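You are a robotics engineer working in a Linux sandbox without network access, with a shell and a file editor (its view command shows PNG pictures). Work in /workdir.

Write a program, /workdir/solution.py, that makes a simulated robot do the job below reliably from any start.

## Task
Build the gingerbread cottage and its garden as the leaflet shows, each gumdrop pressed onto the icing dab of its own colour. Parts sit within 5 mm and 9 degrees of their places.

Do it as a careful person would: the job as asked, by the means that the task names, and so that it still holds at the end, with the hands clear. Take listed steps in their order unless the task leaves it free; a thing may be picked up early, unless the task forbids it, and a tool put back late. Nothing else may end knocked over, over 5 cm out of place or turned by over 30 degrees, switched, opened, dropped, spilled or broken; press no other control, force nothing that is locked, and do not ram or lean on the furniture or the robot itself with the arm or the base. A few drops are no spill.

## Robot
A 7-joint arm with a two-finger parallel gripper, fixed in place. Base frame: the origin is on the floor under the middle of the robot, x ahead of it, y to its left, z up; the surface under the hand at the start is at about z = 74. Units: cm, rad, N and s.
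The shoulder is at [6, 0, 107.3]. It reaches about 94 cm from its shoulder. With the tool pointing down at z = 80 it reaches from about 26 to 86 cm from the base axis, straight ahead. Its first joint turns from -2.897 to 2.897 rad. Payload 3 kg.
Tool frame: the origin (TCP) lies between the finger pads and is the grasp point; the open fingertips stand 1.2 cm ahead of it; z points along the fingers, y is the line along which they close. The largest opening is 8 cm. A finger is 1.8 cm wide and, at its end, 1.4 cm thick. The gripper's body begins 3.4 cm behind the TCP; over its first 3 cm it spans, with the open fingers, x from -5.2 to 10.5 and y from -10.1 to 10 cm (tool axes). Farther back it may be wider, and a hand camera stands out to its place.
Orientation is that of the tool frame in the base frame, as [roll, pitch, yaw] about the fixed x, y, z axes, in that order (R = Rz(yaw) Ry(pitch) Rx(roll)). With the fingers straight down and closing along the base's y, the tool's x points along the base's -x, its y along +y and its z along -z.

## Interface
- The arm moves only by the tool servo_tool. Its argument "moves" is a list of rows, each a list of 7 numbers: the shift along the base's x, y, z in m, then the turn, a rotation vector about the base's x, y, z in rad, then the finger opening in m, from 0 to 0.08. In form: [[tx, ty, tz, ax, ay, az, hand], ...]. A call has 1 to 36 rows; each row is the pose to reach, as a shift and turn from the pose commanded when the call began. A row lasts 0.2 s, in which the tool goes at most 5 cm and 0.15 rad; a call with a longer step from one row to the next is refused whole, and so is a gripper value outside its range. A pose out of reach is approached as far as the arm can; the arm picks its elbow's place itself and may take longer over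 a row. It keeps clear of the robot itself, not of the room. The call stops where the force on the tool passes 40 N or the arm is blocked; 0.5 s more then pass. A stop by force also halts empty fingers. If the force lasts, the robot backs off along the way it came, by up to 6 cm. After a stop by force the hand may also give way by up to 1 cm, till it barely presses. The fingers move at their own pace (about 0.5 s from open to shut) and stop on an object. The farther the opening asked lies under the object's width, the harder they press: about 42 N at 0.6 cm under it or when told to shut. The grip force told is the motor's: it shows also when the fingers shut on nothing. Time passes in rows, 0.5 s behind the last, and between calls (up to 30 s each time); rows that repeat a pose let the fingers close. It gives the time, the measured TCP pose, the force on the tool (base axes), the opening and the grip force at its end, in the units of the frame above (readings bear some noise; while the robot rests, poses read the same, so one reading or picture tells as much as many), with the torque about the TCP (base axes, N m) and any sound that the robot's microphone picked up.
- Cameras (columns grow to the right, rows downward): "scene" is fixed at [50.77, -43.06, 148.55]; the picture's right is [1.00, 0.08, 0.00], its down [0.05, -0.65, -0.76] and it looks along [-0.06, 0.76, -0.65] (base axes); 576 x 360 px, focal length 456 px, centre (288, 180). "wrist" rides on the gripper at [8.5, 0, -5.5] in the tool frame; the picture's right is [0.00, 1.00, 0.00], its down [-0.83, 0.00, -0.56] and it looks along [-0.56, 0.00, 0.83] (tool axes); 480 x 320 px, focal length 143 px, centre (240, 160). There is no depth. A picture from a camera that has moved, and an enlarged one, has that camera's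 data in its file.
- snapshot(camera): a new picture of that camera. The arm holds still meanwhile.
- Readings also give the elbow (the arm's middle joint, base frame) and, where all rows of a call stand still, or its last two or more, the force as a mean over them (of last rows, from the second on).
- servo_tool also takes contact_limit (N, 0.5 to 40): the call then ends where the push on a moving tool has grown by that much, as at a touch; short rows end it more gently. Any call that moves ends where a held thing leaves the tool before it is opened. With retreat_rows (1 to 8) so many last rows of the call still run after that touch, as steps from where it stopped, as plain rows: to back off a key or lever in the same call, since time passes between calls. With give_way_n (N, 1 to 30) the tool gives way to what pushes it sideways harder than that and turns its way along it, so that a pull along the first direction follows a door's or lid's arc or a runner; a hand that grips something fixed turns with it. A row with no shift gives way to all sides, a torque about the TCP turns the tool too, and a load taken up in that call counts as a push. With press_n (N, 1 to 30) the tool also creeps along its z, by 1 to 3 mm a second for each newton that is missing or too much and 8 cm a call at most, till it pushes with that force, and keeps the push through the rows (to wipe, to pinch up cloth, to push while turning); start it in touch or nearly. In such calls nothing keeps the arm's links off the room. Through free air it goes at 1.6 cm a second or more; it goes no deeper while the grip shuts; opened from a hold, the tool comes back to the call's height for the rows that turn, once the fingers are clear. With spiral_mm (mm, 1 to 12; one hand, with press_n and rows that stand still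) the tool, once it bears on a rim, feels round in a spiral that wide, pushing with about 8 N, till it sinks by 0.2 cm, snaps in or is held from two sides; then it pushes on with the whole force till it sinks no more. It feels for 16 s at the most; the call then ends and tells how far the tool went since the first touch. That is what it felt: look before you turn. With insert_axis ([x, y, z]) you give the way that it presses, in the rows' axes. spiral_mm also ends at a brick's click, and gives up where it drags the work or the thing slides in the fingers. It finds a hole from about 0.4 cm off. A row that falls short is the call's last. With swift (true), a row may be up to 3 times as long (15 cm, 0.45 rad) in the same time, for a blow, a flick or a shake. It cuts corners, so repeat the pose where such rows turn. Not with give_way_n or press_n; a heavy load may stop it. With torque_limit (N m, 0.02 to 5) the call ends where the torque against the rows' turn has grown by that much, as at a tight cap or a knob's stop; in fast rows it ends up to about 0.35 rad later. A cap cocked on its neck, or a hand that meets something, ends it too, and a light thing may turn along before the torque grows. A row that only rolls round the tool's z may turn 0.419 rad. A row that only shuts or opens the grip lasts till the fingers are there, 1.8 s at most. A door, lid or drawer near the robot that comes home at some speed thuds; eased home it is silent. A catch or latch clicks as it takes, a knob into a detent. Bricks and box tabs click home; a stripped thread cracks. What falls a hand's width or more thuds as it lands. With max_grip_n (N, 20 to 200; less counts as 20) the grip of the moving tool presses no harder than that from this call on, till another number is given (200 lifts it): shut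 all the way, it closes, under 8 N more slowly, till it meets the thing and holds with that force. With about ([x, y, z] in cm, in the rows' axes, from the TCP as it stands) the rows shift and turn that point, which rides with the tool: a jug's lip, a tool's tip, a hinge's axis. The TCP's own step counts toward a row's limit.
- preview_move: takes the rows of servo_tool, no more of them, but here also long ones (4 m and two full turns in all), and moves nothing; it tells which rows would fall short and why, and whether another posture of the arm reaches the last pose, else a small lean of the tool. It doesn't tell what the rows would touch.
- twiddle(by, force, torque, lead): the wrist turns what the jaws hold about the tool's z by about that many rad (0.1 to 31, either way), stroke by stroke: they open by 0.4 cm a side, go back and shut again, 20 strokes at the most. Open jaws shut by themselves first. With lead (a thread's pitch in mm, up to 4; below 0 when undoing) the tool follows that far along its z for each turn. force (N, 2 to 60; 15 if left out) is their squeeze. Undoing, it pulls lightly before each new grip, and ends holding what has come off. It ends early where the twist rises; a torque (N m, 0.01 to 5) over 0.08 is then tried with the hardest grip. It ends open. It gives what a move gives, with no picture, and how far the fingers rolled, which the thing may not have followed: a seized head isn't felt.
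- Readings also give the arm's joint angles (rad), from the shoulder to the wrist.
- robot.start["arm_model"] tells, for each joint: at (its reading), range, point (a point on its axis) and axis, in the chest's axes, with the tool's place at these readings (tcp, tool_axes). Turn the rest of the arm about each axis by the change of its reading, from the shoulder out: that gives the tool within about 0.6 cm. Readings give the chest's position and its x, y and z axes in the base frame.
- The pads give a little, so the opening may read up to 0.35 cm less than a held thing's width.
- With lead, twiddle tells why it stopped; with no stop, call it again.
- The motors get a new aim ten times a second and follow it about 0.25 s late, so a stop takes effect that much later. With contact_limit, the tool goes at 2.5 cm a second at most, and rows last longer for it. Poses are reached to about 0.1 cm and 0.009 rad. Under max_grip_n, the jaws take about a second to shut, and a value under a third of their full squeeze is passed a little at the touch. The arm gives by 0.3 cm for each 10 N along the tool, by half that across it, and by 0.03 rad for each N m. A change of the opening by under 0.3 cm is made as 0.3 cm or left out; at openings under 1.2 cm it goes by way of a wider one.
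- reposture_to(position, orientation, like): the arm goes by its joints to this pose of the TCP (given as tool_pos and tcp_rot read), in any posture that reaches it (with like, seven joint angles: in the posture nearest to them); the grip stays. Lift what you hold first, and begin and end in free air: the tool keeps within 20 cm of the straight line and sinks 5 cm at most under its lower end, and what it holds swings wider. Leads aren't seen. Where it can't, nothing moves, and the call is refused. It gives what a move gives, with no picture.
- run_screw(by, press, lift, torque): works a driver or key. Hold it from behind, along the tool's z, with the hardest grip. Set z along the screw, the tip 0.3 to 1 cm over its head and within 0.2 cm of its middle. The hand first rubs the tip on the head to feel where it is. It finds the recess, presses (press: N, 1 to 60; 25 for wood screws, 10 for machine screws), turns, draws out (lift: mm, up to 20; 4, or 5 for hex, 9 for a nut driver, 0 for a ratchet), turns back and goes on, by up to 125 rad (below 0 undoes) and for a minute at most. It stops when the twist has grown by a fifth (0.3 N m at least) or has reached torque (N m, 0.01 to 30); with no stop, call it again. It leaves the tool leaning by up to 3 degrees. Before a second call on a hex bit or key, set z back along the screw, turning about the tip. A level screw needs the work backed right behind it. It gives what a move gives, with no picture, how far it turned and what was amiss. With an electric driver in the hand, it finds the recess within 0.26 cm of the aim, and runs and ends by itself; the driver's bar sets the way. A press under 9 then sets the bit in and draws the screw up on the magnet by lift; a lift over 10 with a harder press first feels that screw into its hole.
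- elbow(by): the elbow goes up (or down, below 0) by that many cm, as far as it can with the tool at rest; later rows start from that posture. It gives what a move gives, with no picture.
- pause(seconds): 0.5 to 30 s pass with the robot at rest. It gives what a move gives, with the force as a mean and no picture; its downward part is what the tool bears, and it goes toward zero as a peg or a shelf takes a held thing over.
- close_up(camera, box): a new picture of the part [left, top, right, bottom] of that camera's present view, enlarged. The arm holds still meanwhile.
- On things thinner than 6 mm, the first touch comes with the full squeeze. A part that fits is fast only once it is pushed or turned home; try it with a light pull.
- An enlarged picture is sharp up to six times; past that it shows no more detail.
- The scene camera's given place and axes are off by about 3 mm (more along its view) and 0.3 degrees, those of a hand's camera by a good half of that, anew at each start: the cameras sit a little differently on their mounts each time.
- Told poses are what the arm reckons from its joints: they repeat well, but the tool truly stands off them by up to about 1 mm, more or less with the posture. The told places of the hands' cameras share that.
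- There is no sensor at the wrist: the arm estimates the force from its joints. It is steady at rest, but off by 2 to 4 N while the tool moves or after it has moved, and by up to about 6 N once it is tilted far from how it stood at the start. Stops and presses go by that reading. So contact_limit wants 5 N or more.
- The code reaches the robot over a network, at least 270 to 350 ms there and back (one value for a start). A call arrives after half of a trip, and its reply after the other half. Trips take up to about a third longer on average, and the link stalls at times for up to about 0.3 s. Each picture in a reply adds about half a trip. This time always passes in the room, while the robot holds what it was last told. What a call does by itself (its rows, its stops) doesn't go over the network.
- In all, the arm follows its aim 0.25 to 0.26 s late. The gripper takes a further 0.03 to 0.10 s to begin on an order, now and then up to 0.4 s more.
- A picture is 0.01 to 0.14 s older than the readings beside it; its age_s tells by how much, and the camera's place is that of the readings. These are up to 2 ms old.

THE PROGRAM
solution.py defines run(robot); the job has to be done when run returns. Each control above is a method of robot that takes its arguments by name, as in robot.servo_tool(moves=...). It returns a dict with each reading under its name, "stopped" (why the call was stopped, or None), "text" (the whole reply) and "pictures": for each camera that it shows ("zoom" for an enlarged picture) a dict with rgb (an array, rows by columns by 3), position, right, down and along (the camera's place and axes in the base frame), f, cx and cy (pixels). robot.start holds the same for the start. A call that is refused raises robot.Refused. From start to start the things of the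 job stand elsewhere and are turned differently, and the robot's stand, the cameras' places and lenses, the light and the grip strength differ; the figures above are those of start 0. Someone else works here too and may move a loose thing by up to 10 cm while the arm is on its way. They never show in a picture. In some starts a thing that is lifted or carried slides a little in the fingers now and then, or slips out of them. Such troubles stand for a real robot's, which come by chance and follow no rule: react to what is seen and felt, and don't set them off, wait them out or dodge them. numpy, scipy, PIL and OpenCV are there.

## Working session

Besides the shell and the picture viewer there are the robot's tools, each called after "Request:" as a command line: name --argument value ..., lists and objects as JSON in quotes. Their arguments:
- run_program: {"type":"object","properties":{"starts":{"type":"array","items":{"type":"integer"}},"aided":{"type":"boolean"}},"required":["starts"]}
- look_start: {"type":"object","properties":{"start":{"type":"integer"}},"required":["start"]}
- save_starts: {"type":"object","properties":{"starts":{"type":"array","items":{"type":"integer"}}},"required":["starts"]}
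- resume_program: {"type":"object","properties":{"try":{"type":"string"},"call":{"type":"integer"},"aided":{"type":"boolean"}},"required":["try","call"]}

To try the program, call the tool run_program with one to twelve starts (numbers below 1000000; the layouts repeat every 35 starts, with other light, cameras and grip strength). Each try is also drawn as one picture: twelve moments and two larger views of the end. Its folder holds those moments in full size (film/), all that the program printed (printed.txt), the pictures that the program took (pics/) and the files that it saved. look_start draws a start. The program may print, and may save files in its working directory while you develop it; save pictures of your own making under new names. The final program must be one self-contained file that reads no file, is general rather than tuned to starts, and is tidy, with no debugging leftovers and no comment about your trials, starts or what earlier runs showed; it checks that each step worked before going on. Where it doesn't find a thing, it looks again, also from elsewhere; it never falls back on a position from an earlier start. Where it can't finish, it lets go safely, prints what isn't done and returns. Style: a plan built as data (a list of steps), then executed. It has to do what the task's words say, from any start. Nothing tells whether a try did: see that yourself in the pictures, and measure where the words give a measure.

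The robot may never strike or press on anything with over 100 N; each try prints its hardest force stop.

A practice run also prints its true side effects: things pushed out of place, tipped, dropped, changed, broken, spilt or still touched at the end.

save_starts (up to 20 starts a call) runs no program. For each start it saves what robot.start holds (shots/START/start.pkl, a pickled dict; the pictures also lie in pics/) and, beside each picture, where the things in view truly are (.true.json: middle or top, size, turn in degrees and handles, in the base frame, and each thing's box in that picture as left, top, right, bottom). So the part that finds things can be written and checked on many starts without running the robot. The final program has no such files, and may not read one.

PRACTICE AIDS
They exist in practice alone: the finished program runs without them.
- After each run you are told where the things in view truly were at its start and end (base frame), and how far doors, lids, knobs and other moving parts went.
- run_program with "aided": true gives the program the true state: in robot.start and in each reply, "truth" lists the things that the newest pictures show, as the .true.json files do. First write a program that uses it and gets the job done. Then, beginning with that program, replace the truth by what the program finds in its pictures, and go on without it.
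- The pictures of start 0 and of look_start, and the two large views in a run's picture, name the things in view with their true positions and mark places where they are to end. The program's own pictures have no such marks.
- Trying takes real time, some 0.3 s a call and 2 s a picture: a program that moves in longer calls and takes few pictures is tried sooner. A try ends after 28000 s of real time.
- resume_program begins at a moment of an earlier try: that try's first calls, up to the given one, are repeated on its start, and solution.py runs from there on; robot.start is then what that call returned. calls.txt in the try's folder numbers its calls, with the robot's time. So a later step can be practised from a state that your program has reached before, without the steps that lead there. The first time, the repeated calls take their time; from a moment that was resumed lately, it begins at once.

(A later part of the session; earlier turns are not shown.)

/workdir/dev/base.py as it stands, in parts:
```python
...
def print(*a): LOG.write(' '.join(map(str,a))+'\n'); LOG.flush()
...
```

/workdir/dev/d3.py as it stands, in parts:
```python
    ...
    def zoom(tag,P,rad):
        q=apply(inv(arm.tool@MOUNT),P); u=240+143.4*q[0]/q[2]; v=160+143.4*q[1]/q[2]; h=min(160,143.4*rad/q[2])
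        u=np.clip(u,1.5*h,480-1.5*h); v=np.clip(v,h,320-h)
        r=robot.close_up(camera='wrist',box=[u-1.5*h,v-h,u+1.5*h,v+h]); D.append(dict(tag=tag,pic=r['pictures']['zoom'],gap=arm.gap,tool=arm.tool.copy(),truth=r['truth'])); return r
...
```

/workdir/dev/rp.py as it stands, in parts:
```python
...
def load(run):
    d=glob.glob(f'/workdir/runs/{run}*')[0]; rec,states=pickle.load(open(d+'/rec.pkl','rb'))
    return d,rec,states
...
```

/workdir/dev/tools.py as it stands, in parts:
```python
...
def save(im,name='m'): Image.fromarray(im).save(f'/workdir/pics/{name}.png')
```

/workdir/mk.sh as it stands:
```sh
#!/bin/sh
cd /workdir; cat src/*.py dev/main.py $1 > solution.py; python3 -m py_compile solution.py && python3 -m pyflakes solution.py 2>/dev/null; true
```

```bash
cd /workdir && cat runs/114_start179/printed.txt; sed -n 172,200p runs/114_start179/calls.txt; python3 - <<'E'
import pickle, numpy as np
np.set_printoptions(precision=3,suppress=True,linewidth=200)
rec,st=pickle.load(open('runs/114_start179/rec.pkl','rb'))
for n in range(184,len(rec)):
    k,kw,r=rec[n]
    print(n,k,{a:(np.array(b)[-1],len(b)) if a=='moves' else b for a,b in kw.items()},r.get('clock'),r.get('tool_pos'),r.get('tcp_rot'),r.get('contact_force'),r.get('finger_gap'),r.get('finger_force'),r.get('joint angles'))
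    if n in(191,192): print(r['text'])
    for t in r.get('truth',[]) or []:
        if 'roof' in str(t.get('name','')): print('    ',t)
E
```

```text
Stopped because something broke. Not done: roof, wafer, forked tree, pointed tree, fence, fence, red gumdrop, yellow gumdrop, green gumdrop, purple gumdrop.
172 363.9 s servo_tool
173 365.5 s servo_tool
174 368.6 s servo_tool
175 368.9 s close_up
176 376.2 s servo_tool
177 376.5 s close_up
178 378.1 s servo_tool
179 379.1 s servo_tool
180 381.2 s reposture_to
181 389.3 s servo_tool
182 396.6 s servo_tool
183 396.9 s close_up
184 398.3 s servo_tool
185 405.7 s servo_tool
186 406.0 s close_up
187 407.6 s servo_tool
188 412.2 s servo_tool
189 412.6 s close_up
190 414.0 s servo_tool
191 415.9 s servo_tool
192 417.1 s servo_tool
193 418.1 s servo_tool
194 419.8 s servo_tool
195 421.1 s servo_tool
196 424.7 s servo_tool
184 servo_tool {'moves': (array([0.   , 0.   , 0.02 , 0.   , 0.   , 0.   , 0.025]), 2)} 398.3 [25.7, 77.72, 81.54] [3.121, -0.405, 2.239] [-1.9, 1.7, 0.3] 2.47 0.0 [1.59, 1.119, -0.504, 1.143, 1.021, 0.89, 1.665]
     {'name': 'gingerbread roof panel', 'centre': [52.1, 39.2, 83.9], 'size': [8.3, 12.8, 2.0], 'yaw': -42.0, 'tilt': 40, 'foot_top_z': [80.5, 87.3]}
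     {'name': 'gingerbread roof panel', 'centre': [21.9, 69.2, 75.0], 'size': [8.3, 12.8, 2.0], 'yaw': -52.0, 'tilt': 0, 'foot_top_z': [74.0, 76.0]}
185 servo_tool {'moves': (array([-0.016, -0.059,  0.171,  0.128, -0.737,  2.146,  0.025]), 32)} 405.7 [24.1, 71.85, 98.68] [-3.138, 0.201, -1.824] [-0.5, 0.4, -0.7] 2.47 0.0 [1.74, 0.637, -0.525, 1.517, 0.387, 0.883, -0.204]
     {'name': 'gingerbread roof panel', 'centre': [52.1, 39.2, 83.9], 'size': [8.3, 12.8, 2.0], 'yaw': -42.0, 'tilt': 40, 'foot_top_z': [80.5, 87.3]}
     {'name': 'gingerbread roof panel', 'centre': [21.9, 69.2, 75.0], 'size': [8.3, 12.8, 2.0], 'yaw': -52.0, 'tilt': 0, 'foot_top_z': [74.0, 76.0]}
186 close_up {'camera': 'wrist', 'box': [120.41361218672135, 23.611419684134106, 335.9485243825058, 167.3013611479904]} None None None None None None None
     {'name': 'gingerbread roof panel', 'centre': [52.1, 39.2, 83.9], 'size': [8.3, 12.8, 2.0], 'yaw': -42.0, 'tilt': 40, 'foot_top_z': [80.5, 87.3]}
     {'name': 'gingerbread roof panel', 'centre': [21.9, 69.2, 75.0], 'size': [8.3, 12.8, 2.0], 'yaw': -52.0, 'tilt': 0, 'foot_top_z': [74.0, 76.0]}
187 servo_tool {'moves': (array([0.   , 0.   , 0.   , 0.   , 0.   , 0.   , 0.025]), 1)} 407.6 [24.11, 71.85, 98.67] [-3.138, 0.201, -1.824] [-0.5, 0.4, -0.6] 2.47 0.1 [1.74, 0.639, -0.525, 1.517, 0.387, 0.883, -0.204]
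     {'name': 'gingerbread roof panel', 'centre': [52.1, 39.2, 83.9], 'size': [8.3, 12.8, 2.0], 'yaw': -42.0, 'tilt': 40, 'foot_top_z': [80.5, 87.3]}
     {'name': 'gingerbread roof panel', 'centre': [21.9, 69.2, 75.0], 'size': [8.3, 12.8, 2.0], 'yaw': -52.0, 'tilt': 0, 'foot_top_z': [74.0, 76.0]}
188 servo_tool {'moves': (array([-0.022, -0.026, -0.19 , -0.599, -0.128,  0.89 ,  0.025]), 19)} 412.2 [21.86, 69.3, 79.65] [-3.133, -0.394, -0.907] [-0.1, -1.0, 1.2] 2.47 0.1 [1.658, 1.082, -0.384, 1.133, 0.052, 1.234, -0.836]
     {'name': 'gingerbread roof panel', 'centre': [52.1, 39.2, 83.9], 'size': [8.3, 12.8, 2.0], 'yaw': -42.0, 'tilt': 40, 'foot_top_z': [80.5, 87.3]}
     {'name': 'gingerbread roof panel', 'centre': [21.9, 69.2, 75.0], 'size': [8.3, 12.8, 2.0], 'yaw': -52.0, 'tilt': 0, 'foot_top_z': [74.0, 76.0]}
189 close_up {'camera': 'wrist', 'box': [163.39317847356614, 133.83973706207226, 316.09730115596756, 235.64248551700652]} None None None None None None None
     {'name': 'gingerbread roof panel', 'centre': [52.1, 39.2, 83.9], 'size': [8.3, 12.8, 2.0], 'yaw': -42.0, 'tilt': 40, 'foot_top_z': [80.5, 87.3]}
     {'name': 'gingerbread roof panel', 'centre': [21.9, 69.2, 75.0], 'size': [8.3, 12.8, 2.0], 'yaw': -52.0, 'tilt': 0, 'foot_top_z': [74.0, 76.0]}
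190 servo_tool {'moves': (array([ 0.   ,  0.   , -0.014, -0.006,  0.006,  0.001,  0.025]), 2)} 414.0 [21.83, 69.28, 78.14] [3.138, -0.394, -0.904] [0.4, -1.0, 2.1] 2.47 0.1 [1.663, 1.122, -0.403, 1.105, 0.087, 1.236, -0.85]
     {'name': 'gingerbread roof panel', 'centre': [52.1, 39.2, 83.9], 'size': [8.3, 12.8, 2.0], 'yaw': -42.0, 'tilt': 40, 'foot_top_z': [80.5, 87.3]}
     {'name': 'gingerbread roof panel', 'centre': [21.9, 69.2, 75.0], 'size': [8.3, 12.8, 2.0], 'yaw': -52.0, 'tilt': 0, 'foot_top_z': [74.0, 76.0]}
191 servo_tool {'moves': (array([ 0.   ,  0.   , -0.02 ,  0.   ,  0.   ,  0.   ,  0.025]), 5), 'contact_limit': 8} 415.9 [21.85, 69.31, 76.16] [3.138, -0.393, -0.904] [-0.4, 0.0, 1.5] 2.47 0.7 [1.653, 1.161, -0.393, 1.082, 0.087, 1.216, -0.843]
clock: 415.9
tool_pos: [21.85, 69.31, 76.16]
tcp_rot: [3.138, -0.393, -0.904]
contact_force: [-0.4, 0.0, 1.5]
ft_torque: [0.0, 0.19, -0.07]
finger_gap: 2.47
finger_force: 0.7
joint angles: [1.653, 1.161, -0.393, 1.082, 0.087, 1.216, -0.843]
elbow: [6.51, 32.18, 112.9]
joints allow a turn about the tool's z of: [3.142, -2.967]
chest position: [-0.01, 0.01, 107.3]
chest axes: [[1.0, 0.0, 0.0], [0.0, 1.0, 0.0], [0.0, 0.0, 1.0]]
     {'name': 'gingerbread roof panel', 'centre': [52.1, 39.2, 83.9], 'size': [8.3, 12.8, 2.0], 'yaw': -42.0, 'tilt': 40, 'foot_top_z': [80.5, 87.3]}
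     {'name': 'gingerbread roof panel', 'centre': [21.9, 69.2, 75.0], 'size': [8.3, 12.8, 2.0], 'yaw': -52.0, 'tilt': 0, 'foot_top_z': [74.0, 76.0]}
192 servo_tool {'moves': (array([0.   , 0.   , 0.   , 0.   , 0.   , 0.   , 0.014]), 1)} 417.1 [21.72, 69.84, 77.21] [-3.131, -0.389, -0.904] [-2.0, 0.3, 4.7] 1.92 3.9 [1.656, 1.154, -0.396, 1.07, 0.082, 1.227, -0.84]
clock: 417.1
tool_pos: [21.72, 69.84, 77.21]
tcp_rot: [-3.131, -0.389, -0.904]
contact_force: [-2.0, 0.3, 4.7]
mean force: [-0.82, -0.23, 5.18]
ft_torque: [-0.07, 0.04, -0.13]
finger_gap: 1.92
finger_force: 3.9
joint angles: [1.656, 1.154, -0.396, 1.07, 0.082, 1.227, -0.84]
elbow: [6.53, 32.09, 113.09]
joints allow a turn about the tool's z of: [3.142, -2.967]
chest position: [-0.02, -0.02, 107.3]
chest axes: [[1.0, 0.0, 0.0001], [0.0, 1.0, 0.0003], [-0.0001, -0.0003, 1.0]]
heard: crash
stops so far: 1, the hardest at 450 N
stopped in row 1: the force on the tool passed its limit at 450 N (the readings are from after the stop); the commanded pose is now the measured one
     {'name': 'gingerbread roof panel', 'centre': [52.1, 39.2, 83.9], 'size': [8.3, 12.8, 2.0], 'yaw': -42.0, 'tilt': 40, 'foot_top_z': [80.5, 87.3]}
     {'name': 'gingerbread roof panel', 'centre': [-59.7, -2096.6, -5999.0], 'size': [8.3, 12.8, 2.0], 'yaw': -52.0, 'tilt': 0, 'foot_top_z': [-6000.0, -5998.0]}
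193 servo_tool {'moves': (array([0.   , 0.   , 0.   , 0.   , 0.   , 0.   , 0.025]), 1)} 418.1 [21.71, 69.82, 77.16] [-3.131, -0.391, -0.904] [-2.9, 0.0, 10.8] 2.47 0.1 [1.656, 1.152, -0.396, 1.073, 0.08, 1.223, -0.84]
     {'name': 'gingerbread roof panel', 'centre': [52.1, 39.2, 83.9], 'size': [8.3, 12.8, 2.0], 'yaw': -42.0, 'tilt': 40, 'foot_top_z': [80.5, 87.3]}
     {'name': 'gingerbread roof panel', 'centre': [-59.7, -2096.6, -5999.0], 'size': [8.3, 12.8, 2.0], 'yaw': -52.0, 'tilt': 0, 'foot_top_z': [-6000.0, -5998.0]}
194 servo_tool {'moves': (array([0.   , 0.   , 0.04 , 0.   , 0.   , 0.   , 0.025]), 4)} 419.8 [21.87, 69.45, 80.45] [-3.142, -0.396, -0.902] [0.0, -1.5, -0.6] 2.5 0.1 [1.662, 1.08, -0.396, 1.115, 0.065, 1.26, -0.85]
     {'name': 'gingerbread roof panel', 'centre': [52.1, 39.2, 83.9], 'size': [8.3, 12.8, 2.0], 'yaw': -42.0, 'tilt': 40, 'foot_top_z': [80.5, 87.3]}
     {'name': 'gingerbread roof panel', 'centre': [-59.7, -2096.6, -5999.0], 'size': [8.3, 12.8, 2.0], 'yaw': -52.0, 'tilt': 0, 'foot_top_z': [-6000.0, -5998.0]}
195 servo_tool {'moves': (array([0.   , 0.   , 0.02 , 0.   , 0.   , 0.   , 0.025]), 2)} 421.1 [21.92, 69.41, 82.4] [-3.142, -0.396, -0.902] [0.0, -0.9, -0.6] 2.5 0.0 [1.663, 1.045, -0.398, 1.127, 0.056, 1.281, -0.853]
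     {'name': 'gingerbread roof panel', 'centre': [52.1, 39.2, 83.9], 'size': [8.3, 12.8, 2.0], 'yaw': -42.0, 'tilt': 40, 'foot_top_z': [80.5, 87.3]}
     {'name': 'gingerbread roof panel', 'centre': [-59.7, -2096.6, -5999.0], 'size': [8.3, 12.8, 2.0], 'yaw': -52.0, 'tilt': 0, 'foot_top_z': [-6000.0, -5998.0]}
196 servo_tool {'moves': (array([-0.047, -0.211,  0.248,  0.299,  0.249, -0.   ,  0.025]), 14)} 424.7 [17.19, 48.38, 107.23] [3.135, -0.007, -0.902] [-1.5, 0.7, 0.2] 2.5 0.0 [1.789, -0.161, -0.428, 2.231, -0.077, 1.068, -0.836]
     {'name': 'gingerbread roof panel', 'centre': [52.1, 39.2, 83.9], 'size': [8.3, 12.8, 2.0], 'yaw': -42.0, 'tilt': 40, 'foot_top_z': [80.5, 87.3]}
     {'name': 'gingerbread roof panel', 'centre': [-59.7, -2096.6, -5999.0], 'size': [8.3, 12.8, 2.0], 'yaw': -52.0, 'tilt': 0, 'foot_top_z': [-6000.0, -5998.0]}
```

```bash
cd /workdir && ls runs/114_start179/pics | tail -8; ls runs/114_start179/film; python3 dev/v1.py 114_start179 186 189 160; cat dev/v1.py
```

```text
212_zoom.json
212_zoom.png
219_zoom.json
219_zoom.png
223_zoom.json
223_zoom.png
226_zoom.json
226_zoom.png
00_0s.png
01_22s.png
02_58s.png
03_80s.png
04_105s.png
05_127s.png
06_161s.png
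07_195s.png
08_243s.png
09_290s.png
10_360s.png
11_425s.png
from rp import *
def show(run,ns,cols=4,scale=.8,k=1):
    S=shots(run); ims=[]; tags=[]
    for n in ns:
        nx=min([m for m in S if m>n] or [n]); b,v=at(run,n); b2,_=at(run,nx); items=[]
        if b.held:
            i=b.things.index(b.held); same=b2.held is not None and b2.things.index(b2.held)==i
            items.append((b.held.shape,v.tool@(b2.hold if same else b.hold),b.blockers(b.held)))
        items.append((b.board.shape,b2.board.T,b.blockers(b.board)))
        for t in b2.things[2:]:
            if t is not b2.held and t.T is not None and not(b.held and b.things.index(b.held)==b2.things.index(t)) and np.linalg.norm((t.T-v.tool)[:2,3])<4 and t.kind!='rack': items.append((t.shape,t.T,b2.blockers(t)))
        ims.append(overlay(v,items,k) if OV else np.clip(v.rgb*200,0,255).astype(np.uint8)); tags.append(n)
    sheet(ims,cols,tags,scale)
OV=True
if __name__=='__main__':
    run=sys.argv[1]; a=sys.argv[2:]
    if 'raw' in a: OV=False; a.remove('raw')
    S=sorted(shots(run)); ns=[]
    for x in a:
        if '-' in x: lo,hi=map(int,x.split('-')); ns+=[n for n in S if lo<=n<=hi]
        else: ns.append(int(x))
    show(run,ns,cols=min(4,len(ns)) if len(ns)>4 else 2,scale=.75 if len(ns)>4 else 1.3)
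```

View /workdir/pics/m.png

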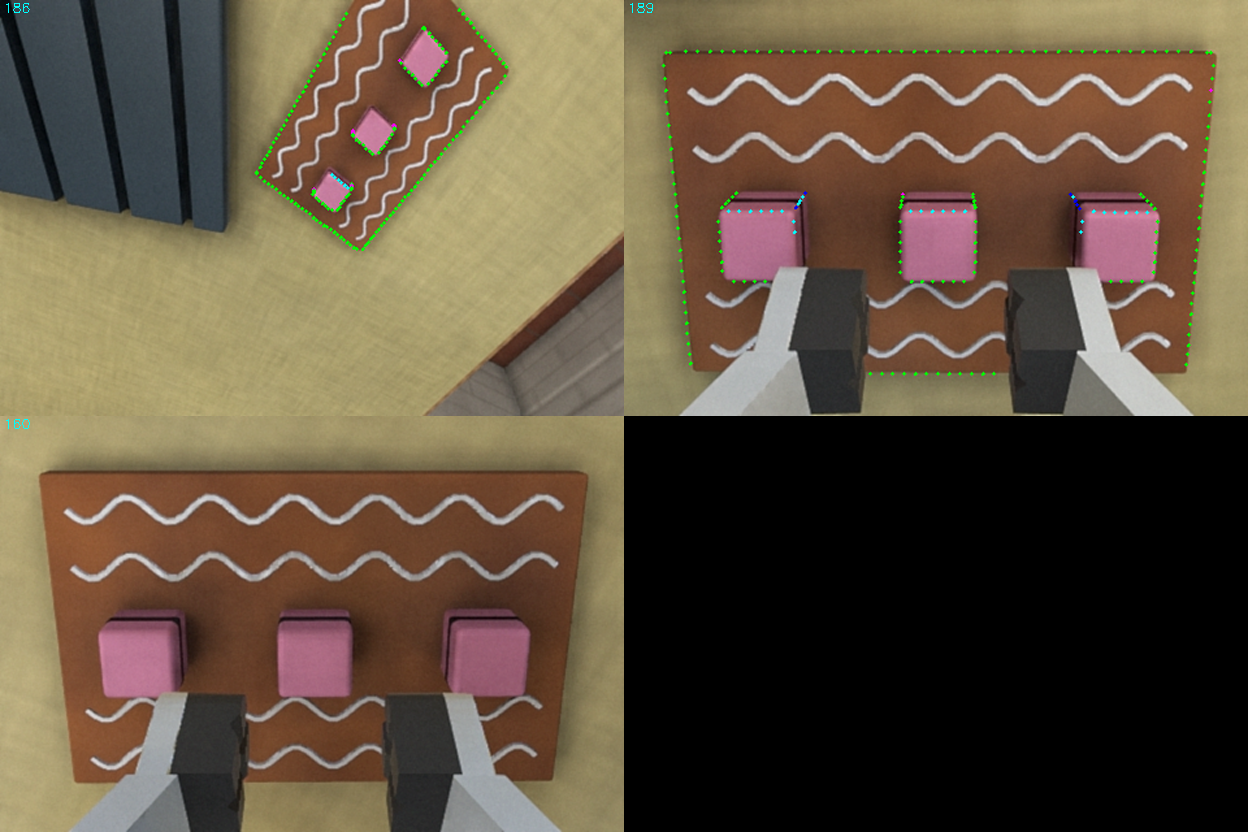

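```bash
cd /workdir && cat dev/x_probe.py; cat dev/x_fence.py; for r in 115_start182 116_start185 117_start187 118_start181; do ls runs/$r/pics | tail -12 | tr '\n' ' '; echo; cat runs/$r/printed.txt; done; python3 - <<'E'
from PIL import Image
import glob
ims=[]
for r in '115_start182 116_start185 117_start187 118_start181'.split():
    fs=sorted(glob.glob(f'runs/{r}/pics/*zoom.png'))
    print(r,len(fs),fs[:3])
    ims.append(Image.open(fs[0]))
e=Image.open('runs/114_start179/film/11_425s.png'); print(e.size)
W=Image.new('RGB',(1440,640))
for k,i in enumerate(ims): W.paste(i,((k%2)*480,(k//2)*320))
W.paste(e.resize((480,int(480*e.size[1]/e.size[0]))),(960,0))
W.save('pics/m.png')
E
```

```text
import sys
open('/workdir/solution.py','w').write('''
import numpy as np
from scipy.spatial.transform import Rotation
def run(robot):
    R=Rotation.from_euler('xyz',robot.start['tcp_rot']).as_matrix(); Y=R[:,1]; Z=np.array([0,0,1.]); X=np.cross(Y,Z); now=np.zeros(6)
    def pics():
        robot.close_up(camera='wrist',box=[200,188,280,241.3]); robot.close_up(camera='wrist',box=[120,100,360,260])
    def go(o,d=np.zeros(6)):
        return robot.servo_tool(moves=[[*(d[0]*X+d[1]*Y+d[2]*Z)/100,*(d[3]*X+d[4]*Y+d[5]*Z),o/100]])
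    pics(); p0=np.array(robot.start['tool_pos']); o=1.0
    for tag in %r.split():
        p=np.zeros(6)
        for w in tag.split(','): p['xyzabc'.index(w[0])]=float(w[1:])
        go(o,p-now); now=p
        if o!=1.0: go(1.0)
        robot.close_up(camera='wrist',box=[200,188,280,241.3])
        r=go(.43); x='crash' in r['text']
        print(f"{tag}: y{(np.array(r['tool_pos'])-p0)@Y:.2f} {r['finger_gap']}/{r['finger_force']}{'X'*x}",end=' | ')
        if x: return
        go(1.5); o=1.5
'''%sys.argv[1])

def _run(robot):
    b=Builder(robot); arm=b.arm; b.survey(); rng=np.random.default_rng(int(robot.start['tool_pos'][0]*100)+SEED)
    out=open('stat.txt','w')
    def bench(thing,V,reps):
        Gs={}; V=list(V)
        for a in V:
            o=dict(x=0,z=3,t=0,o=1.5,m=1.0,a=.46,h=np.pi,w=0,r=0,y=0,k=0,b=0,d=.1); o.update({w[0]:float(w[1:]) for w in a.split(',')})
            Gs[a]=(o,holds([o['x']],[o['z']],(o['h'],),[o['t']])[0][1])
        try:
            ov=b.locate(thing.carrier)
            cloud=b.around(thing,thing.T)
            def one(T): return b.strain(T)+awkwardness([T],hand_boxes(1.5),cloud)
            thing.T=thing.T@min(ways_round(thing),key=lambda turn: sum(min(9,one(stance(thing)@turn@G)) for _,G in Gs.values()))
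            V=[a for a in V if one(stance(thing)@Gs[a][1])<4.5]
            G=Gs[V[0]][1]; b.size_up(thing,G,ov)
        except Exception as e: out.write(f'skip {thing.name} {e}\n'); return
        tool=stance(thing)@G; arm.heard=''
        arm.move(shift(z=3)@tool,shift(z=2)@tool,step=1.5)
        if arm.move(tool,step=.6,contact_limit=8): arm.move(shift(z=4)@tool); return
        P=stance(thing); n=0; X=False
        for rep in range(reps):
          for a in rng.permutation(V):
            o,G=Gs[a]; at=shift(*apply(G,[0,0,.3])); s=rng.choice([-1,1])
            nat=P@shift(*rng.normal(0,[.05,.03,.04]))@at@rot(*rng.normal(0,.002,3))@inv(at)@G
            T=nat@shift(y=o['y']*s)@shift(z=.3)@rot(x=o['r']*s,z=o['w']*s)@shift(z=-.3)
            if o['k']:
                arm.opening=1.5; arm.follow([arm.aim,arm.aim,*arm.line(arm.aim,shift(z=6)@T,2.0)])
                if o['k']==2: arm.jaws(0)
                for _ in range(25*(o['k']==1)):
                    arm.jaws(8.0)
                    if arm.jaws(1.5)>1.5 and 1.025<arm.jaws(1.0)<1.1: break
                arm.opening=1.5; arm.follow([arm.aim,*arm.line(arm.aim,shift(z=2)@T,2.0),*arm.line(shift(z=2)@T,T,.6)])
            arm.opening=o['o']; arm.follow([arm.aim,arm.aim,*arm.line(arm.aim,T,.8),T])
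            if 'crash' in arm.heard: out.write(f'before {a}\n'); X=True; break
            if o['m']: arm.jaws(o['m'])
            g0=arm.gap; t0=arm.reply['clock']; CLOSE(arm,o)
            X='crash' in arm.heard
            out.write(f"{thing.name.split()[0]} {n} {a} {g0} {arm.gap} {arm.grip_force} {arm.reply['clock']-t0:.1f} {int(X)}\n"); out.flush(); n+=1
            if X: break
            if o['y'] or o['r'] or o['w']: arm.move(nat)
          if X: break
        arm.jaws(1.5); arm.move(shift(z=4)@arm.aim,step=1.2)
    for name in ('wall','window gable','doorway gable','pointed tree','forked tree','door','fence'):
        for thing in [t for t in b.things if t.name==name]:
            if name in VARIANTS: bench(thing,VARIANTS[name],REPS)
            k=('pointed tree','forked tree','door').index(name) if name in ('pointed tree','forked tree','door') else None
            if k is None or 'fence' not in VARIANTS: continue
            try:
                if 'crash' not in arm.heard or name not in VARIANTS:
                    b.take(thing,next(s for s in PLAN if s.part==name),[])
                    b.travel(shift(*apply(b.board.T,[k*8-8,0,10]))@hand_down(arm.stance(arm.aim)[2]))
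                    arm.move(shift(z=-10.2+thing.shape.high[2])@arm.aim,step=1)
                    b.let_go()
                b.things.remove(thing)
            except Trouble as e: out.write(f'skip {name} {e}\n'); return
def CLOSE(arm,o):
    if o['b']==9: arm.opening=o['a']; return arm.follow([shift(z=-o['d'])@arm.aim])
    if not o['b']: return arm.jaws(o['a'])
    d=-o['d']/100
    arm.read(arm.robot.servo_tool(moves=[[0,0,d,0,0,0,o['a']/100],[0,0,d,0,0,0,o['b']/100]])); arm.opening=o['b']; arm.aim=shift(z=-o['d'])@arm.aim
    if 'crash' in arm.reply['text']: arm.heard+='crash'
SEED=0
037_zoom.json 037_zoom.png 038_zoom.json 038_zoom.png 041_zoom.json 041_zoom.png 047_zoom.json 047_zoom.png 
x.4,z.2: y-0.01 0.59/8.3 | x-.3,z.1: y-0.02 0.41/0.0X | 041_zoom.json 041_zoom.png 042_zoom.json 042_zoom.png 044_zoom.json 044_zoom.png 050_zoom.json 050_zoom.png 
x.4,z.2: y0.05 0.61/5.3 | x-.3,z.1: y0.01 0.42/0.1X | 146_zoom.json 146_zoom.png 147_zoom.json 147_zoom.png 149_zoom.json 149_zoom.png 154_zoom.json 154_zoom.png 159_zoom.json 159_zoom.png 165_zoom.json 165_zoom.png 
x.4,z.2: y-0.06 0.6/6.7 | x-.3,z.1: y-0.06 0.6/6.4 | z0: y-0.06 0.6/6.4 | z0: y-0.05 0.6/6.2 | 135_zoom.json 135_zoom.png 136_zoom.json 136_zoom.png 138_zoom.json 138_zoom.png 
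x.4,z.2: y-0.05 0.74/18.7X | 115_start182 4 ['runs/115_start182/pics/037_zoom.png', 'runs/115_start182/pics/038_zoom.png', 'runs/115_start182/pics/041_zoom.png']
116_start185 4 ['runs/116_start185/pics/041_zoom.png', 'runs/116_start185/pics/042_zoom.png', 'runs/116_start185/pics/044_zoom.png']
117_start187 6 ['runs/117_start187/pics/146_zoom.png', 'runs/117_start187/pics/147_zoom.png', 'runs/117_start187/pics/149_zoom.png']
118_start181 3 ['runs/118_start181/pics/135_zoom.png', 'runs/118_start181/pics/136_zoom.png', 'runs/118_start181/pics/138_zoom.png']
(640, 400)
```

View /workdir/pics/m.png

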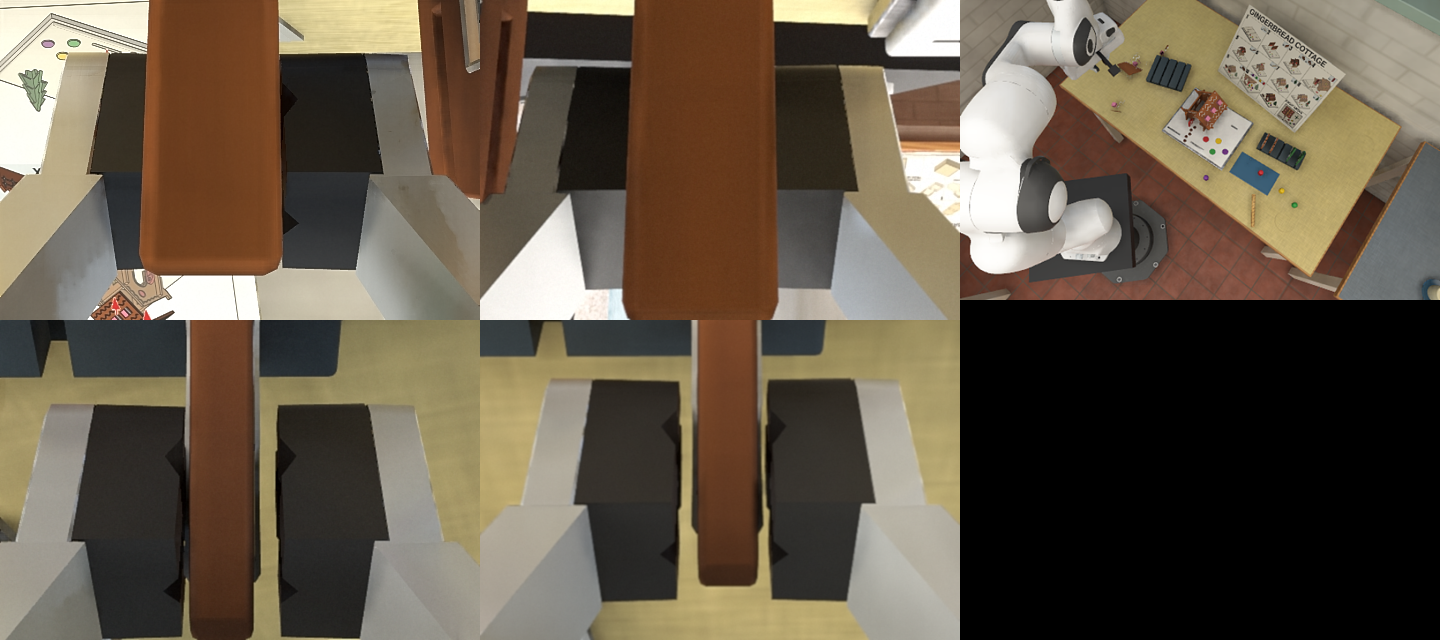

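```bash
cd /workdir && cat dev/st5.py; for s in 114_start181 114_start182 114_start185 114_start187 077_start146 068_start135 042_start119 045_start123; do echo $s $(grep -E "choose|STEP|crash" runs/$s/log.txt | tail -3 | tr '\n' ' '); done; cat runs/111_start176/stat.txt | tail -3
cat > /tmp/x.py <<'E'
REPS=12
VARIANTS={'wall':['z6.35,t.6,a.43'],'window gable':['z8.7,t.3,a.43'],'doorway gable':['z8.7,t.3,a.43']}
E
./mk.sh "dev/x_fence.py /tmp/x.py"
```

```text
import sys,glob,collections
S=collections.defaultdict(list)
for r in sys.argv[1:]:
  for d in sorted(glob.glob(f'/workdir/runs/{r}*')):
    for w in (l.split() for l in open(d+'/stat.txt')):
        if len(w)!=8 or w[0]=='skip': print(d[-12:],' '.join(w)); continue
        S[w[0],w[2].split(',k')[-1],w[3]].append(w)
for k in sorted(S):
    v=S[k]; F=[w for w in v if w[7]=='1' or float(w[5])>15]; ok=[float(w[5]) for w in v if w not in F]
    print(*k,'n',len(v),'soft F',min(ok or [0]),max(ok or [0]),'FULL',len(F),*[f"{w[4]}/{w[5]}/t{w[6]}{'X'*int(w[7])}" for w in F][:4])
114_start181 99 === STEP doorway gable clock 193.8 101 choose doorway gable 0.0 [0.0 -0.0 9.0] -0.0 1.0 109 SOUND heard: crash
114_start182 19 === STEP wall clock 38.4 21 choose wall 0.886 [0.169 -0.0 6.598] -0.565 0.825 29 SOUND heard: crash
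114_start185 21 === STEP wall clock 40.7 23 choose wall 0.886 [0.169 -0.0 6.598] -0.565 0.825 32 SOUND heard: crash
114_start187 107 === STEP doorway gable clock 232.8 109 choose doorway gable 0.0 [0.0 -0.0 9.0] -0.0 1.0 117 SOUND heard: crash
077_start146 101 === STEP doorway gable clock 206.8 103 choose doorway gable 0.0 [0.0 -0.0 9.0] -0.0 1.0 111 SOUND heard: crash
068_start135 17 === STEP wall clock 35.7 19 choose wall 0.886 [0.169 -0.0 6.598] -0.565 0.825 28 SOUND heard: crash
042_start119 102 choose window gable 1.045 [-0.045 0.0 8.997] 0.149 0.989 128 choose window gable 2.041 [-0.045 0.0 8.997] 0.149 0.989 135 SOUND heard: crash
045_start123 98 === STEP doorway gable clock 190.8 100 choose doorway gable 0.045 [-0.045 0.0 8.997] 0.149 0.989 107 SOUND heard: crash
wall 9 z6.35,k2,a.43 0.99 0.58 4.5 1.2 0
window 0 z8.7,k2,a.43 0.99 0.41 0.0 1.2 1
skip pointed tree the fingers missed the pointed tree
```

```bash
cd /workdir && cat > /tmp/x.py <<'E'
REPS=14
VARIANTS={'wall':['z6.35,t.6,a.43'],'window gable':['z8.7,t0,a.43'],'doorway gable':['z8.7,t0,a.43']}
E
./mk.sh "dev/x_fence.py /tmp/x.py"
cat > dev/st6.py <<'E'
import sys,glob
for r in sys.argv[1:]:
  for d in sorted(glob.glob(f'/workdir/runs/{r}*')):
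    print(d[-12:],end=' ')
    L=[l.split() for l in open(d+'/stat.txt')]; cur=[]
    def flush():
        if cur:
            ok=[float(w[5]) for w in cur if w[7]=='0']; w=cur[-1]
            print(f"{w[0][:4]} n{len(cur)} F{min(ok or [0])}-{max(ok or [0])}"+(f" X({w[2].split(',',2)[-1]} t{w[6]} g{w[3]})" if w[7]=='1' else ''),end=' | ')
    for w in L:
        if len(w)!=8 or w[0]=='skip': flush(); cur=[]; print(' '.join(w)[:40],end=' | '); continue
        if w[1]=='0': flush(); cur=[]
        cur.append(w)
    flush(); print()
E
```

```text
(no output)
```

Request:
run_program --starts '[181,182,185,187,146,135]' --aided true

```text
start 181: the program ran to its end; ended at 383 s after 231 calls; force stops 0; side effects: none; picture: runs/119_start181/film.png
truly, at the start (base frame, cm): iced cake board middle [70.0, 0.0, 75.1], turned -90.0 degrees; gingerbread side wall middle [74.9, 25.5, 78.2], turned -2.0 degrees; doorway gable middle [75.1, 33.1, 79.7], turned -2.0 degrees; gingerbread roof panel middle [57.9, 25.5, 75.0], turned -130.0 degrees; gingerbread fence middle [77.9, -20.6, 76.9], turned -3.0 degrees; gingerbread side wall middle [74.8, 21.7, 78.2], turned -2.0 degrees; window gable middle [75.0, 29.3, 79.7], turned -2.0 degrees; gingerbread roof panel middle [61.5, 51.3, 75.0], turned 39.0 degrees; gingerbread fence middle [77.7, -24.2, 76.9], turned -3.0 degrees; forked tree half middle [77.2, -35.0, 78.8], turned -3.0 degrees; pointed tree half middle [77.4, -31.4, 79.1], turned -3.0 degrees; red gingerbread door middle [77.6, -27.8, 77.3], turned -3.0 degrees; wafer roll middle [58.7, -18.9, 74.7], turned 99.0 degrees; red gumdrop middle [62.9, -30.2, 75.5], turned -71.0 degrees; yellow gumdrop middle [61.5, -39.4, 75.5],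 turned -123.0 degrees; green gumdrop middle [69.7, -24.8, 75.5], turned -116.0 degrees
truly, at the end (base frame, cm): iced cake board middle [70.0, 0.0, 75.1], turned -90.0 degrees; gingerbread side wall middle [74.9, 25.6, 78.2], turned -1.0 degrees; doorway gable middle [75.1, 33.2, 79.7], turned -1.0 degrees; gingerbread roof panel middle [57.9, 25.5, 75.0], turned -130.0 degrees; gingerbread fence middle [77.9, -20.6, 76.9], turned -3.0 degrees; gingerbread side wall middle [74.8, 21.7, 78.2], turned -1.0 degrees; window gable middle [75.0, 29.3, 79.7], turned -1.0 degrees; gingerbread roof panel middle [61.5, 51.3, 75.0], turned 39.0 degrees; gingerbread fence middle [77.7, -24.2, 76.9], turned -3.0 degrees; forked tree half middle [77.2, -35.0, 78.8], turned -3.0 degrees; pointed tree half middle [77.4, -31.4, 79.1], turned -3.0 degrees; red gingerbread door middle [77.6, -27.8, 77.3], turned -3.0 degrees; wafer roll middle [58.7, -18.9, 74.7], turned 99.0 degrees; red gumdrop middle [62.9, -30.2, 75.5], turned -71.0 degrees; yellow gumdrop middle [61.5, -39.4, 75.5], turned -123.0 degrees; green gumdrop middle [69.7, -24.8, 75.5], turned -116.0 degrees

start 182: the program ran to its end; ended at 158 s after 80 calls; force stops 0; side effects: gb wall0 broken; gb gable0 broken; gb wall1 broken; gb gable1 broken; picture: runs/119_start182/film.png
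truly, at the start (base frame, cm): iced cake board middle [42.8, 43.3, 75.1], turned -51.0 degrees; gingerbread side wall middle [24.8, 60.1, 78.2], turned 39.0 degrees; doorway gable middle [20.1, 66.0, 79.7], turned 39.0 degrees; gingerbread roof panel middle [-1.6, 68.9, 75.0], turned -123.0 degrees; gingerbread fence middle [67.7, 30.5, 76.9], turned 41.0 degrees; gingerbread side wall middle [27.2, 57.1, 78.2], turned 39.0 degrees; window gable middle [22.4, 63.0, 79.7], turned 39.0 degrees; gingerbread roof panel middle [13.4, 79.7, 75.0], turned -24.0 degrees; gingerbread fence middle [70.1, 27.8, 76.9], turned 41.0 degrees; forked tree half middle [77.2, 19.6, 78.8], turned 41.0 degrees; pointed tree half middle [74.8, 22.4, 79.1], turned 41.0 degrees; red gingerbread door middle [72.5, 25.1, 77.3], turned 41.0 degrees; wafer roll middle [77.1, 8.7, 74.7], turned 158.0 degrees; red gumdrop middle [69.1, 3.1, 75.0], turned -178.0 degrees; yellow gumdrop middle [37.1, 25.6, 75.0], turned -160.0 degrees; green gumdrop middle [56.9, 13.6, 75.5], turned -89.0 degrees
truly, at the end (base frame, cm): iced cake board middle [42.8, 43.3, 75.1], turned -51.0 degrees; gingerbread side wall middle [357.4, -1665.2, -5996.6], turned 38.0 degrees; doorway gable middle [20.1, 66.0, 79.7], turned 38.0 degrees; gingerbread roof panel middle [-1.6, 68.9, 75.0], turned -123.0 degrees; gingerbread fence middle [67.7, 30.5, 76.9], turned 41.0 degrees; gingerbread side wall middle [74.6, -1948.1, -5996.6], turned 39.0 degrees; window gable middle [3.9, -2018.8, -5995.1], turned 38.0 degrees; gingerbread roof panel middle [13.4, 79.7, 75.0], turned -24.0 degrees; gingerbread fence middle [70.1, 27.8, 76.9], turned 41.0 degrees; forked tree half middle [77.2, 19.6, 78.8], turned 41.0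 degrees; pointed tree half middle [74.8, 22.4, 79.1], turned 41.0 degrees; red gingerbread door middle [72.5, 25.1, 77.3], turned 41.0 degrees; wafer roll middle [77.1, 8.7, 74.7], turned 158.0 degrees; red gumdrop middle [69.1, 3.1, 75.0], turned -178.0 degrees; yellow gumdrop middle [37.1, 25.6, 75.0], turned -160.0 degrees; green gumdrop middle [56.9, 13.6, 75.5], turned -89.0 degrees

start 185: the program ran to its end; ended at 145 s after 75 calls; force stops 0; side effects: gb wall0 broken; gb gable0 broken; gb wall1 broken; gb gable1 broken; picture: runs/119_start185/film.png
truly, at the start (base frame, cm): iced cake board middle [52.9, -3.9, 75.1], turned 15.0 degrees; gingerbread side wall middle [65.4, 21.4, 78.2], turned 11.0 degrees; doorway gable middle [63.9, 28.8, 79.7], turned 11.0 degrees; gingerbread roof panel middle [47.5, 44.9, 75.0], turned 154.0 degrees; gingerbread fence middle [62.9, -31.6, 76.9], turned 5.0 degrees; gingerbread side wall middle [66.1, 17.7, 78.2], turned 11.0 degrees; window gable middle [64.6, 25.1, 79.7], turned 11.0 degrees; gingerbread roof panel middle [44.7, 24.3, 75.0], turned -116.0 degrees; gingerbread fence middle [63.2, -35.2, 76.9], turned 5.0 degrees; forked tree half middle [64.0, -45.9, 78.8], turned 5.0 degrees; pointed tree half middle [63.8, -42.3, 79.1], turned 5.0 degrees; red gingerbread door middle [63.5, -38.7, 77.3], turned 5.0 degrees; wafer roll middle [39.2, -29.3, 74.7], turned -167.0 degrees; red gumdrop middle [51.2, -26.9, 75.5], turned -154.0 degrees; yellow gumdrop middle [77.1, -31.1, 75.0], turned -33.0 degrees; green gumdrop middle [72.3, -24.5, 75.0], turned 178.0 degrees
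truly, at the end (base frame, cm): iced cake board middle [52.9, -3.9, 75.1], turned 15.0 degrees; gingerbread side wall middle [-930.0, -1435.0, -5996.6], turned 11.0 degrees; doorway gable middle [63.9, 28.9, 79.7], turned 11.0 degrees; gingerbread roof panel middle [47.5, 44.9, 75.0], turned 154.0 degrees; gingerbread fence middle [62.9, -31.6, 76.9], turned 5.0 degrees; gingerbread side wall middle [-1330.0, -1435.0, -5996.6], turned 11.0 degrees; window gable middle [-1430.0, -1435.0, -5995.1], turned 11.0 degrees; gingerbread roof panel middle [44.7, 24.3, 75.0], turned -116.0 degrees; gingerbread fence middle [63.2, -35.2, 76.9], turned 5.0 degrees; forked tree half middle [64.0, -45.9, 78.8], turned 5.0 degrees; pointed tree half middle [63.8, -42.3, 79.1], turned 5.0 degrees; red gingerbread door middle [63.5, -38.7, 77.3], turned 5.0 degrees; wafer roll middle [39.2, -29.3, 74.7], turned -167.0 degrees; red gumdrop middle [51.2, -26.9, 75.5], turned -154.0 degrees; yellow gumdrop middle [77.1, -31.1, 75.0], turned -33.0 degrees; green gumdrop middle [72.3, -24.5, 75.0], turned 178.0 degrees

start 187: the program ran to its end; ended at 358 s after 228 calls; force stops 0; side effects: none; picture: runs/119_start187/film.png
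truly, at the start (base frame, cm): iced cake board middle [39.7, 46.5, 75.1], turned 145.0 degrees; gingerbread side wall middle [21.6, 71.5, 78.2], turned 28.0 degrees; doorway gable middle [18.0, 78.3, 79.7], turned 28.0 degrees; gingerbread roof panel middle [10.4, 56.2, 75.0], turned 41.0 degrees; gingerbread fence middle [60.6, 34.1, 76.9], turned 44.0 degrees; gingerbread side wall middle [23.3, 68.2, 78.2], turned 28.0 degrees; window gable middle [19.8, 74.9, 79.7], turned 28.0 degrees; gingerbread roof panel middle [-2.4, 71.9, 75.0], turned -119.0 degrees; gingerbread fence middle [63.1, 31.5, 76.9], turned 44.0 degrees; forked tree half middle [70.6, 23.7, 78.8], turned 44.0 degrees; pointed tree half middle [68.1, 26.3, 79.1], turned 44.0 degrees; red gingerbread door middle [65.6, 28.9, 77.3], turned 44.0 degrees; wafer roll middle [57.3, 20.7, 75.2], turned 160.0 degrees; red gumdrop middle [44.8, 17.8, 75.0], turned 19.0 degrees; yellow gumdrop middle [66.8, 44.2, 75.0], turned 106.0 degrees; green gumdrop middle [64.1, 3.7, 75.0], turned 91.0 degrees
truly, at the end (base frame, cm): iced cake board middle [39.7, 46.5, 75.1], turned 145.0 degrees; gingerbread side wall middle [21.3, 71.3, 78.2], turned 28.0 degrees; doorway gable middle [18.0, 78.2, 79.7], turned 28.0 degrees; gingerbread roof panel middle [10.4, 56.2, 75.0], turned 41.0 degrees; gingerbread fence middle [60.6, 34.1, 76.9], turned 44.0 degrees; gingerbread side wall middle [23.0, 67.9, 78.2], turned 28.0 degrees; window gable middle [19.5, 74.7, 79.7], turned 28.0 degrees; gingerbread roof panel middle [-2.4, 71.9, 75.0], turned -119.0 degrees; gingerbread fence middle [63.1, 31.5, 76.9], turned 44.0 degrees; forked tree half middle [70.6, 23.7, 78.8], turned 44.0 degrees; pointed tree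 half middle [68.1, 26.3, 79.1], turned 44.0 degrees; red gingerbread door middle [65.6, 28.9, 77.3], turned 44.0 degrees; wafer roll middle [57.3, 20.7, 75.2], turned 160.0 degrees; red gumdrop middle [44.8, 17.8, 75.0], turned 19.0 degrees; yellow gumdrop middle [66.8, 44.2, 75.0], turned 106.0 degrees; green gumdrop middle [64.1, 3.7, 75.0], turned 91.0 degrees

start 146: the program ran to its end; ended at 345 s after 201 calls; force stops 0; side effects: gb gable0 broken; picture: runs/119_start146/film.png
truly, at the start (base frame, cm): iced cake board middle [70.0, 0.0, 75.1], turned -90.0 degrees; gingerbread side wall middle [74.9, 25.5, 78.2], turned -2.0 degrees; doorway gable middle [75.1, 33.1, 79.7], turned -2.0 degrees; gingerbread roof panel middle [57.9, 25.5, 75.0], turned -130.0 degrees; gingerbread fence middle [77.9, -20.6, 76.9], turned -3.0 degrees; gingerbread side wall middle [74.8, 21.7, 78.2], turned -2.0 degrees; window gable middle [75.0, 29.3, 79.7], turned -2.0 degrees; gingerbread roof panel middle [61.5, 51.3, 75.0], turned 39.0 degrees; gingerbread fence middle [77.7, -24.2, 76.9], turned -3.0 degrees; forked tree half middle [77.2, -35.0, 78.8], turned -3.0 degrees; pointed tree half middle [77.4, -31.4, 79.1], turned -3.0 degrees; red gingerbread door middle [77.6, -27.8, 77.3], turned -3.0 degrees; wafer roll middle [58.7, -18.9, 74.7], turned 99.0 degrees; red gumdrop middle [62.9, -30.2, 75.5], turned -71.0 degrees; yellow gumdrop middle [61.5, -39.4, 75.5], turned -123.0 degrees; green gumdrop middle [69.7, -24.8, 75.5], turned -116.0 degrees
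truly, at the end (base frame, cm): iced cake board middle [70.0, 0.0, 75.1], turned -90.0 degrees; gingerbread side wall middle [74.9, 25.5, 78.2], turned -1.0 degrees; doorway gable middle [-1015.0, -1430.0, -5995.1], turned -1.0 degrees; gingerbread roof panel middle [57.9, 25.5, 75.0], turned -130.0 degrees; gingerbread fence middle [77.9, -20.6, 76.9], turned -3.0 degrees; gingerbread side wall middle [74.8, 21.7, 78.2], turned -1.0 degrees; window gable middle [74.9, 29.4, 79.7], turned -1.0 degrees; gingerbread roof panel middle [61.5, 51.3, 75.0], turned 39.0 degrees; gingerbread fence middle [77.7, -24.2, 76.9], turned -3.0 degrees; forked tree half middle [77.2, -35.0, 78.8], turned -3.0 degrees; pointed tree half middle [77.4, -31.4, 79.1], turned -3.0 degrees; red gingerbread door middle [77.6, -27.8, 77.3], turned -3.0 degrees; wafer roll middle [58.7, -18.9, 74.7], turned 99.0 degrees; red gumdrop middle [62.9, -30.2, 75.5], turned -71.0 degrees; yellow gumdrop middle [61.5, -39.4, 75.5], turned -123.0 degrees; green gumdrop middle [69.7, -24.8, 75.5], turned -116.0 degrees

start 135: the program ran to its end; ended at 324 s after 191 calls; force stops 0; side effects: gb gable0 broken; picture: runs/119_start135/film.png
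truly, at the start (base frame, cm): iced cake board middle [49.8, 37.0, 75.1], turned -43.0 degrees; gingerbread side wall middle [34.1, 58.1, 78.2], turned 55.0 degrees; doorway gable middle [27.8, 62.4, 79.7], turned 55.0 degrees; gingerbread roof panel middle [19.0, 40.9, 75.0], turned 47.0 degrees; gingerbread fence middle [73.9, 27.3, 76.9], turned 22.0 degrees; gingerbread side wall middle [37.2, 55.9, 78.2], turned 55.0 degrees; window gable middle [30.9, 60.2, 79.7], turned 55.0 degrees; gingerbread roof panel middle [8.4, 54.9, 75.0], turned 110.0 degrees; gingerbread fence middle [75.3, 24.0, 76.9], turned 22.0 degrees; forked tree half middle [79.3, 14.0, 78.8], turned 22.0 degrees; pointed tree half middle [78.0, 17.3, 79.1], turned 22.0 degrees; red gingerbread door middle [76.6, 20.7, 77.3], turned 22.0 degrees; wafer roll middle [41.6, 16.1, 74.7], turned -6.0 degrees; red gumdrop middle [81.0, 4.3, 75.0], turned -13.0 degrees; yellow gumdrop middle [60.4, -2.7, 75.0], turned 173.0 degrees; green gumdrop middle [60.3, 21.7, 75.0], turned -101.0 degrees
truly, at the end (base frame, cm): iced cake board middle [49.8, 37.0, 75.1], turned -43.0 degrees; gingerbread side wall middle [34.1, 58.0, 78.2], turned 55.0 degrees; doorway gable middle [289.9, -1746.6, -5995.1], turned 55.0 degrees; gingerbread roof panel middle [19.0, 40.9, 75.0], turned 47.0 degrees; gingerbread fence middle [73.9, 27.3, 76.9], turned 22.0 degrees; gingerbread side wall middle [37.2, 55.8, 78.2], turned 55.0 degrees; window gable middle [31.0, 60.2, 79.7], turned 55.0 degrees; gingerbread roof panel middle [8.4, 54.9, 75.0], turned 110.0 degrees; gingerbread fence middle [75.3, 24.0, 76.9], turned 22.0 degrees; forked tree half middle [79.3, 14.0, 78.8], turned 22.0 degrees; pointed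 tree half middle [78.0, 17.3, 79.1], turned 22.0 degrees; red gingerbread door middle [76.6, 20.7, 77.3], turned 22.0 degrees; wafer roll middle [41.6, 16.1, 74.7], turned -6.0 degrees; red gumdrop middle [81.0, 4.3, 75.0], turned -13.0 degrees; yellow gumdrop middle [60.4, -2.7, 75.0], turned 173.0 degrees; green gumdrop middle [60.3, 21.7, 75.0], turned -101.0 degrees
```

```bash
cd /workdir && python3 dev/st6.py 119; cat runs/119_start182/stat.txt runs/119_start185/stat.txt
```

```text
119_start135 wall n14 F5.0-5.9 | wall n14 F4.8-6.1 | wind n14 F5.1-5.9 | door n1 F0-0 X(a.43 t1.4 g1.01) | 
119_start146 wall n14 F4.4-7.8 | wall n14 F4.7-7.7 | wind n14 F4.9-7.9 | door n4 F4.4-7.7 X(a.43 t1.1 g0.99) | 
119_start181 wall n14 F7.5-8.2 | wall n14 F6.4-9.2 | wind n14 F7.3-8.1 | door n14 F7.1-8.1 | 
119_start182 wall n1 F0-0 X(a.43 t1.2 g1.0) | wall n2 F7.8-7.8 X(a.43 t1.4 g0.97) | wind n1 F0-0 X(a.43 t1.4 g1.0) | door n1 F0-0 X(a.43 t1.7 g1.0) | 
119_start185 wall n1 F0-0 X(a.43 t1.7 g0.99) | wall n1 F0-0 X(a.43 t1.3 g0.99) | wind n1 F0-0 X(a.43 t1.5 g0.99) | door n1 F0-0 X(a.43 t1.8 g0.99) | 
119_start187 wall n14 F6.2-6.9 | wall n14 F6.0-7.2 | wind n14 F6.3-7.0 | door n14 F6.1-6.9 | 
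wall 0 z6.35,t.6,a.43 1.0 0.41 0.1 1.2 1
wall 0 z6.35,t.6,a.43 1.0 0.59 7.8 1.2 0
wall 1 z6.35,t.6,a.43 0.97 0.41 0.1 1.4 1
window 0 z8.7,t0,a.43 1.0 0.41 0.0 1.4 1
doorway 0 z8.7,t0,a.43 1.0 0.59 13.1 1.7 1
wall 0 z6.35,t.6,a.43 0.99 0.42 0.1 1.7 1
wall 0 z6.35,t.6,a.43 0.99 0.42 0.1 1.3 1
window 0 z8.7,t0,a.43 0.99 0.42 0.1 1.5 1
doorway 0 z8.7,t0,a.43 0.99 0.61 8.4 1.8 1
```

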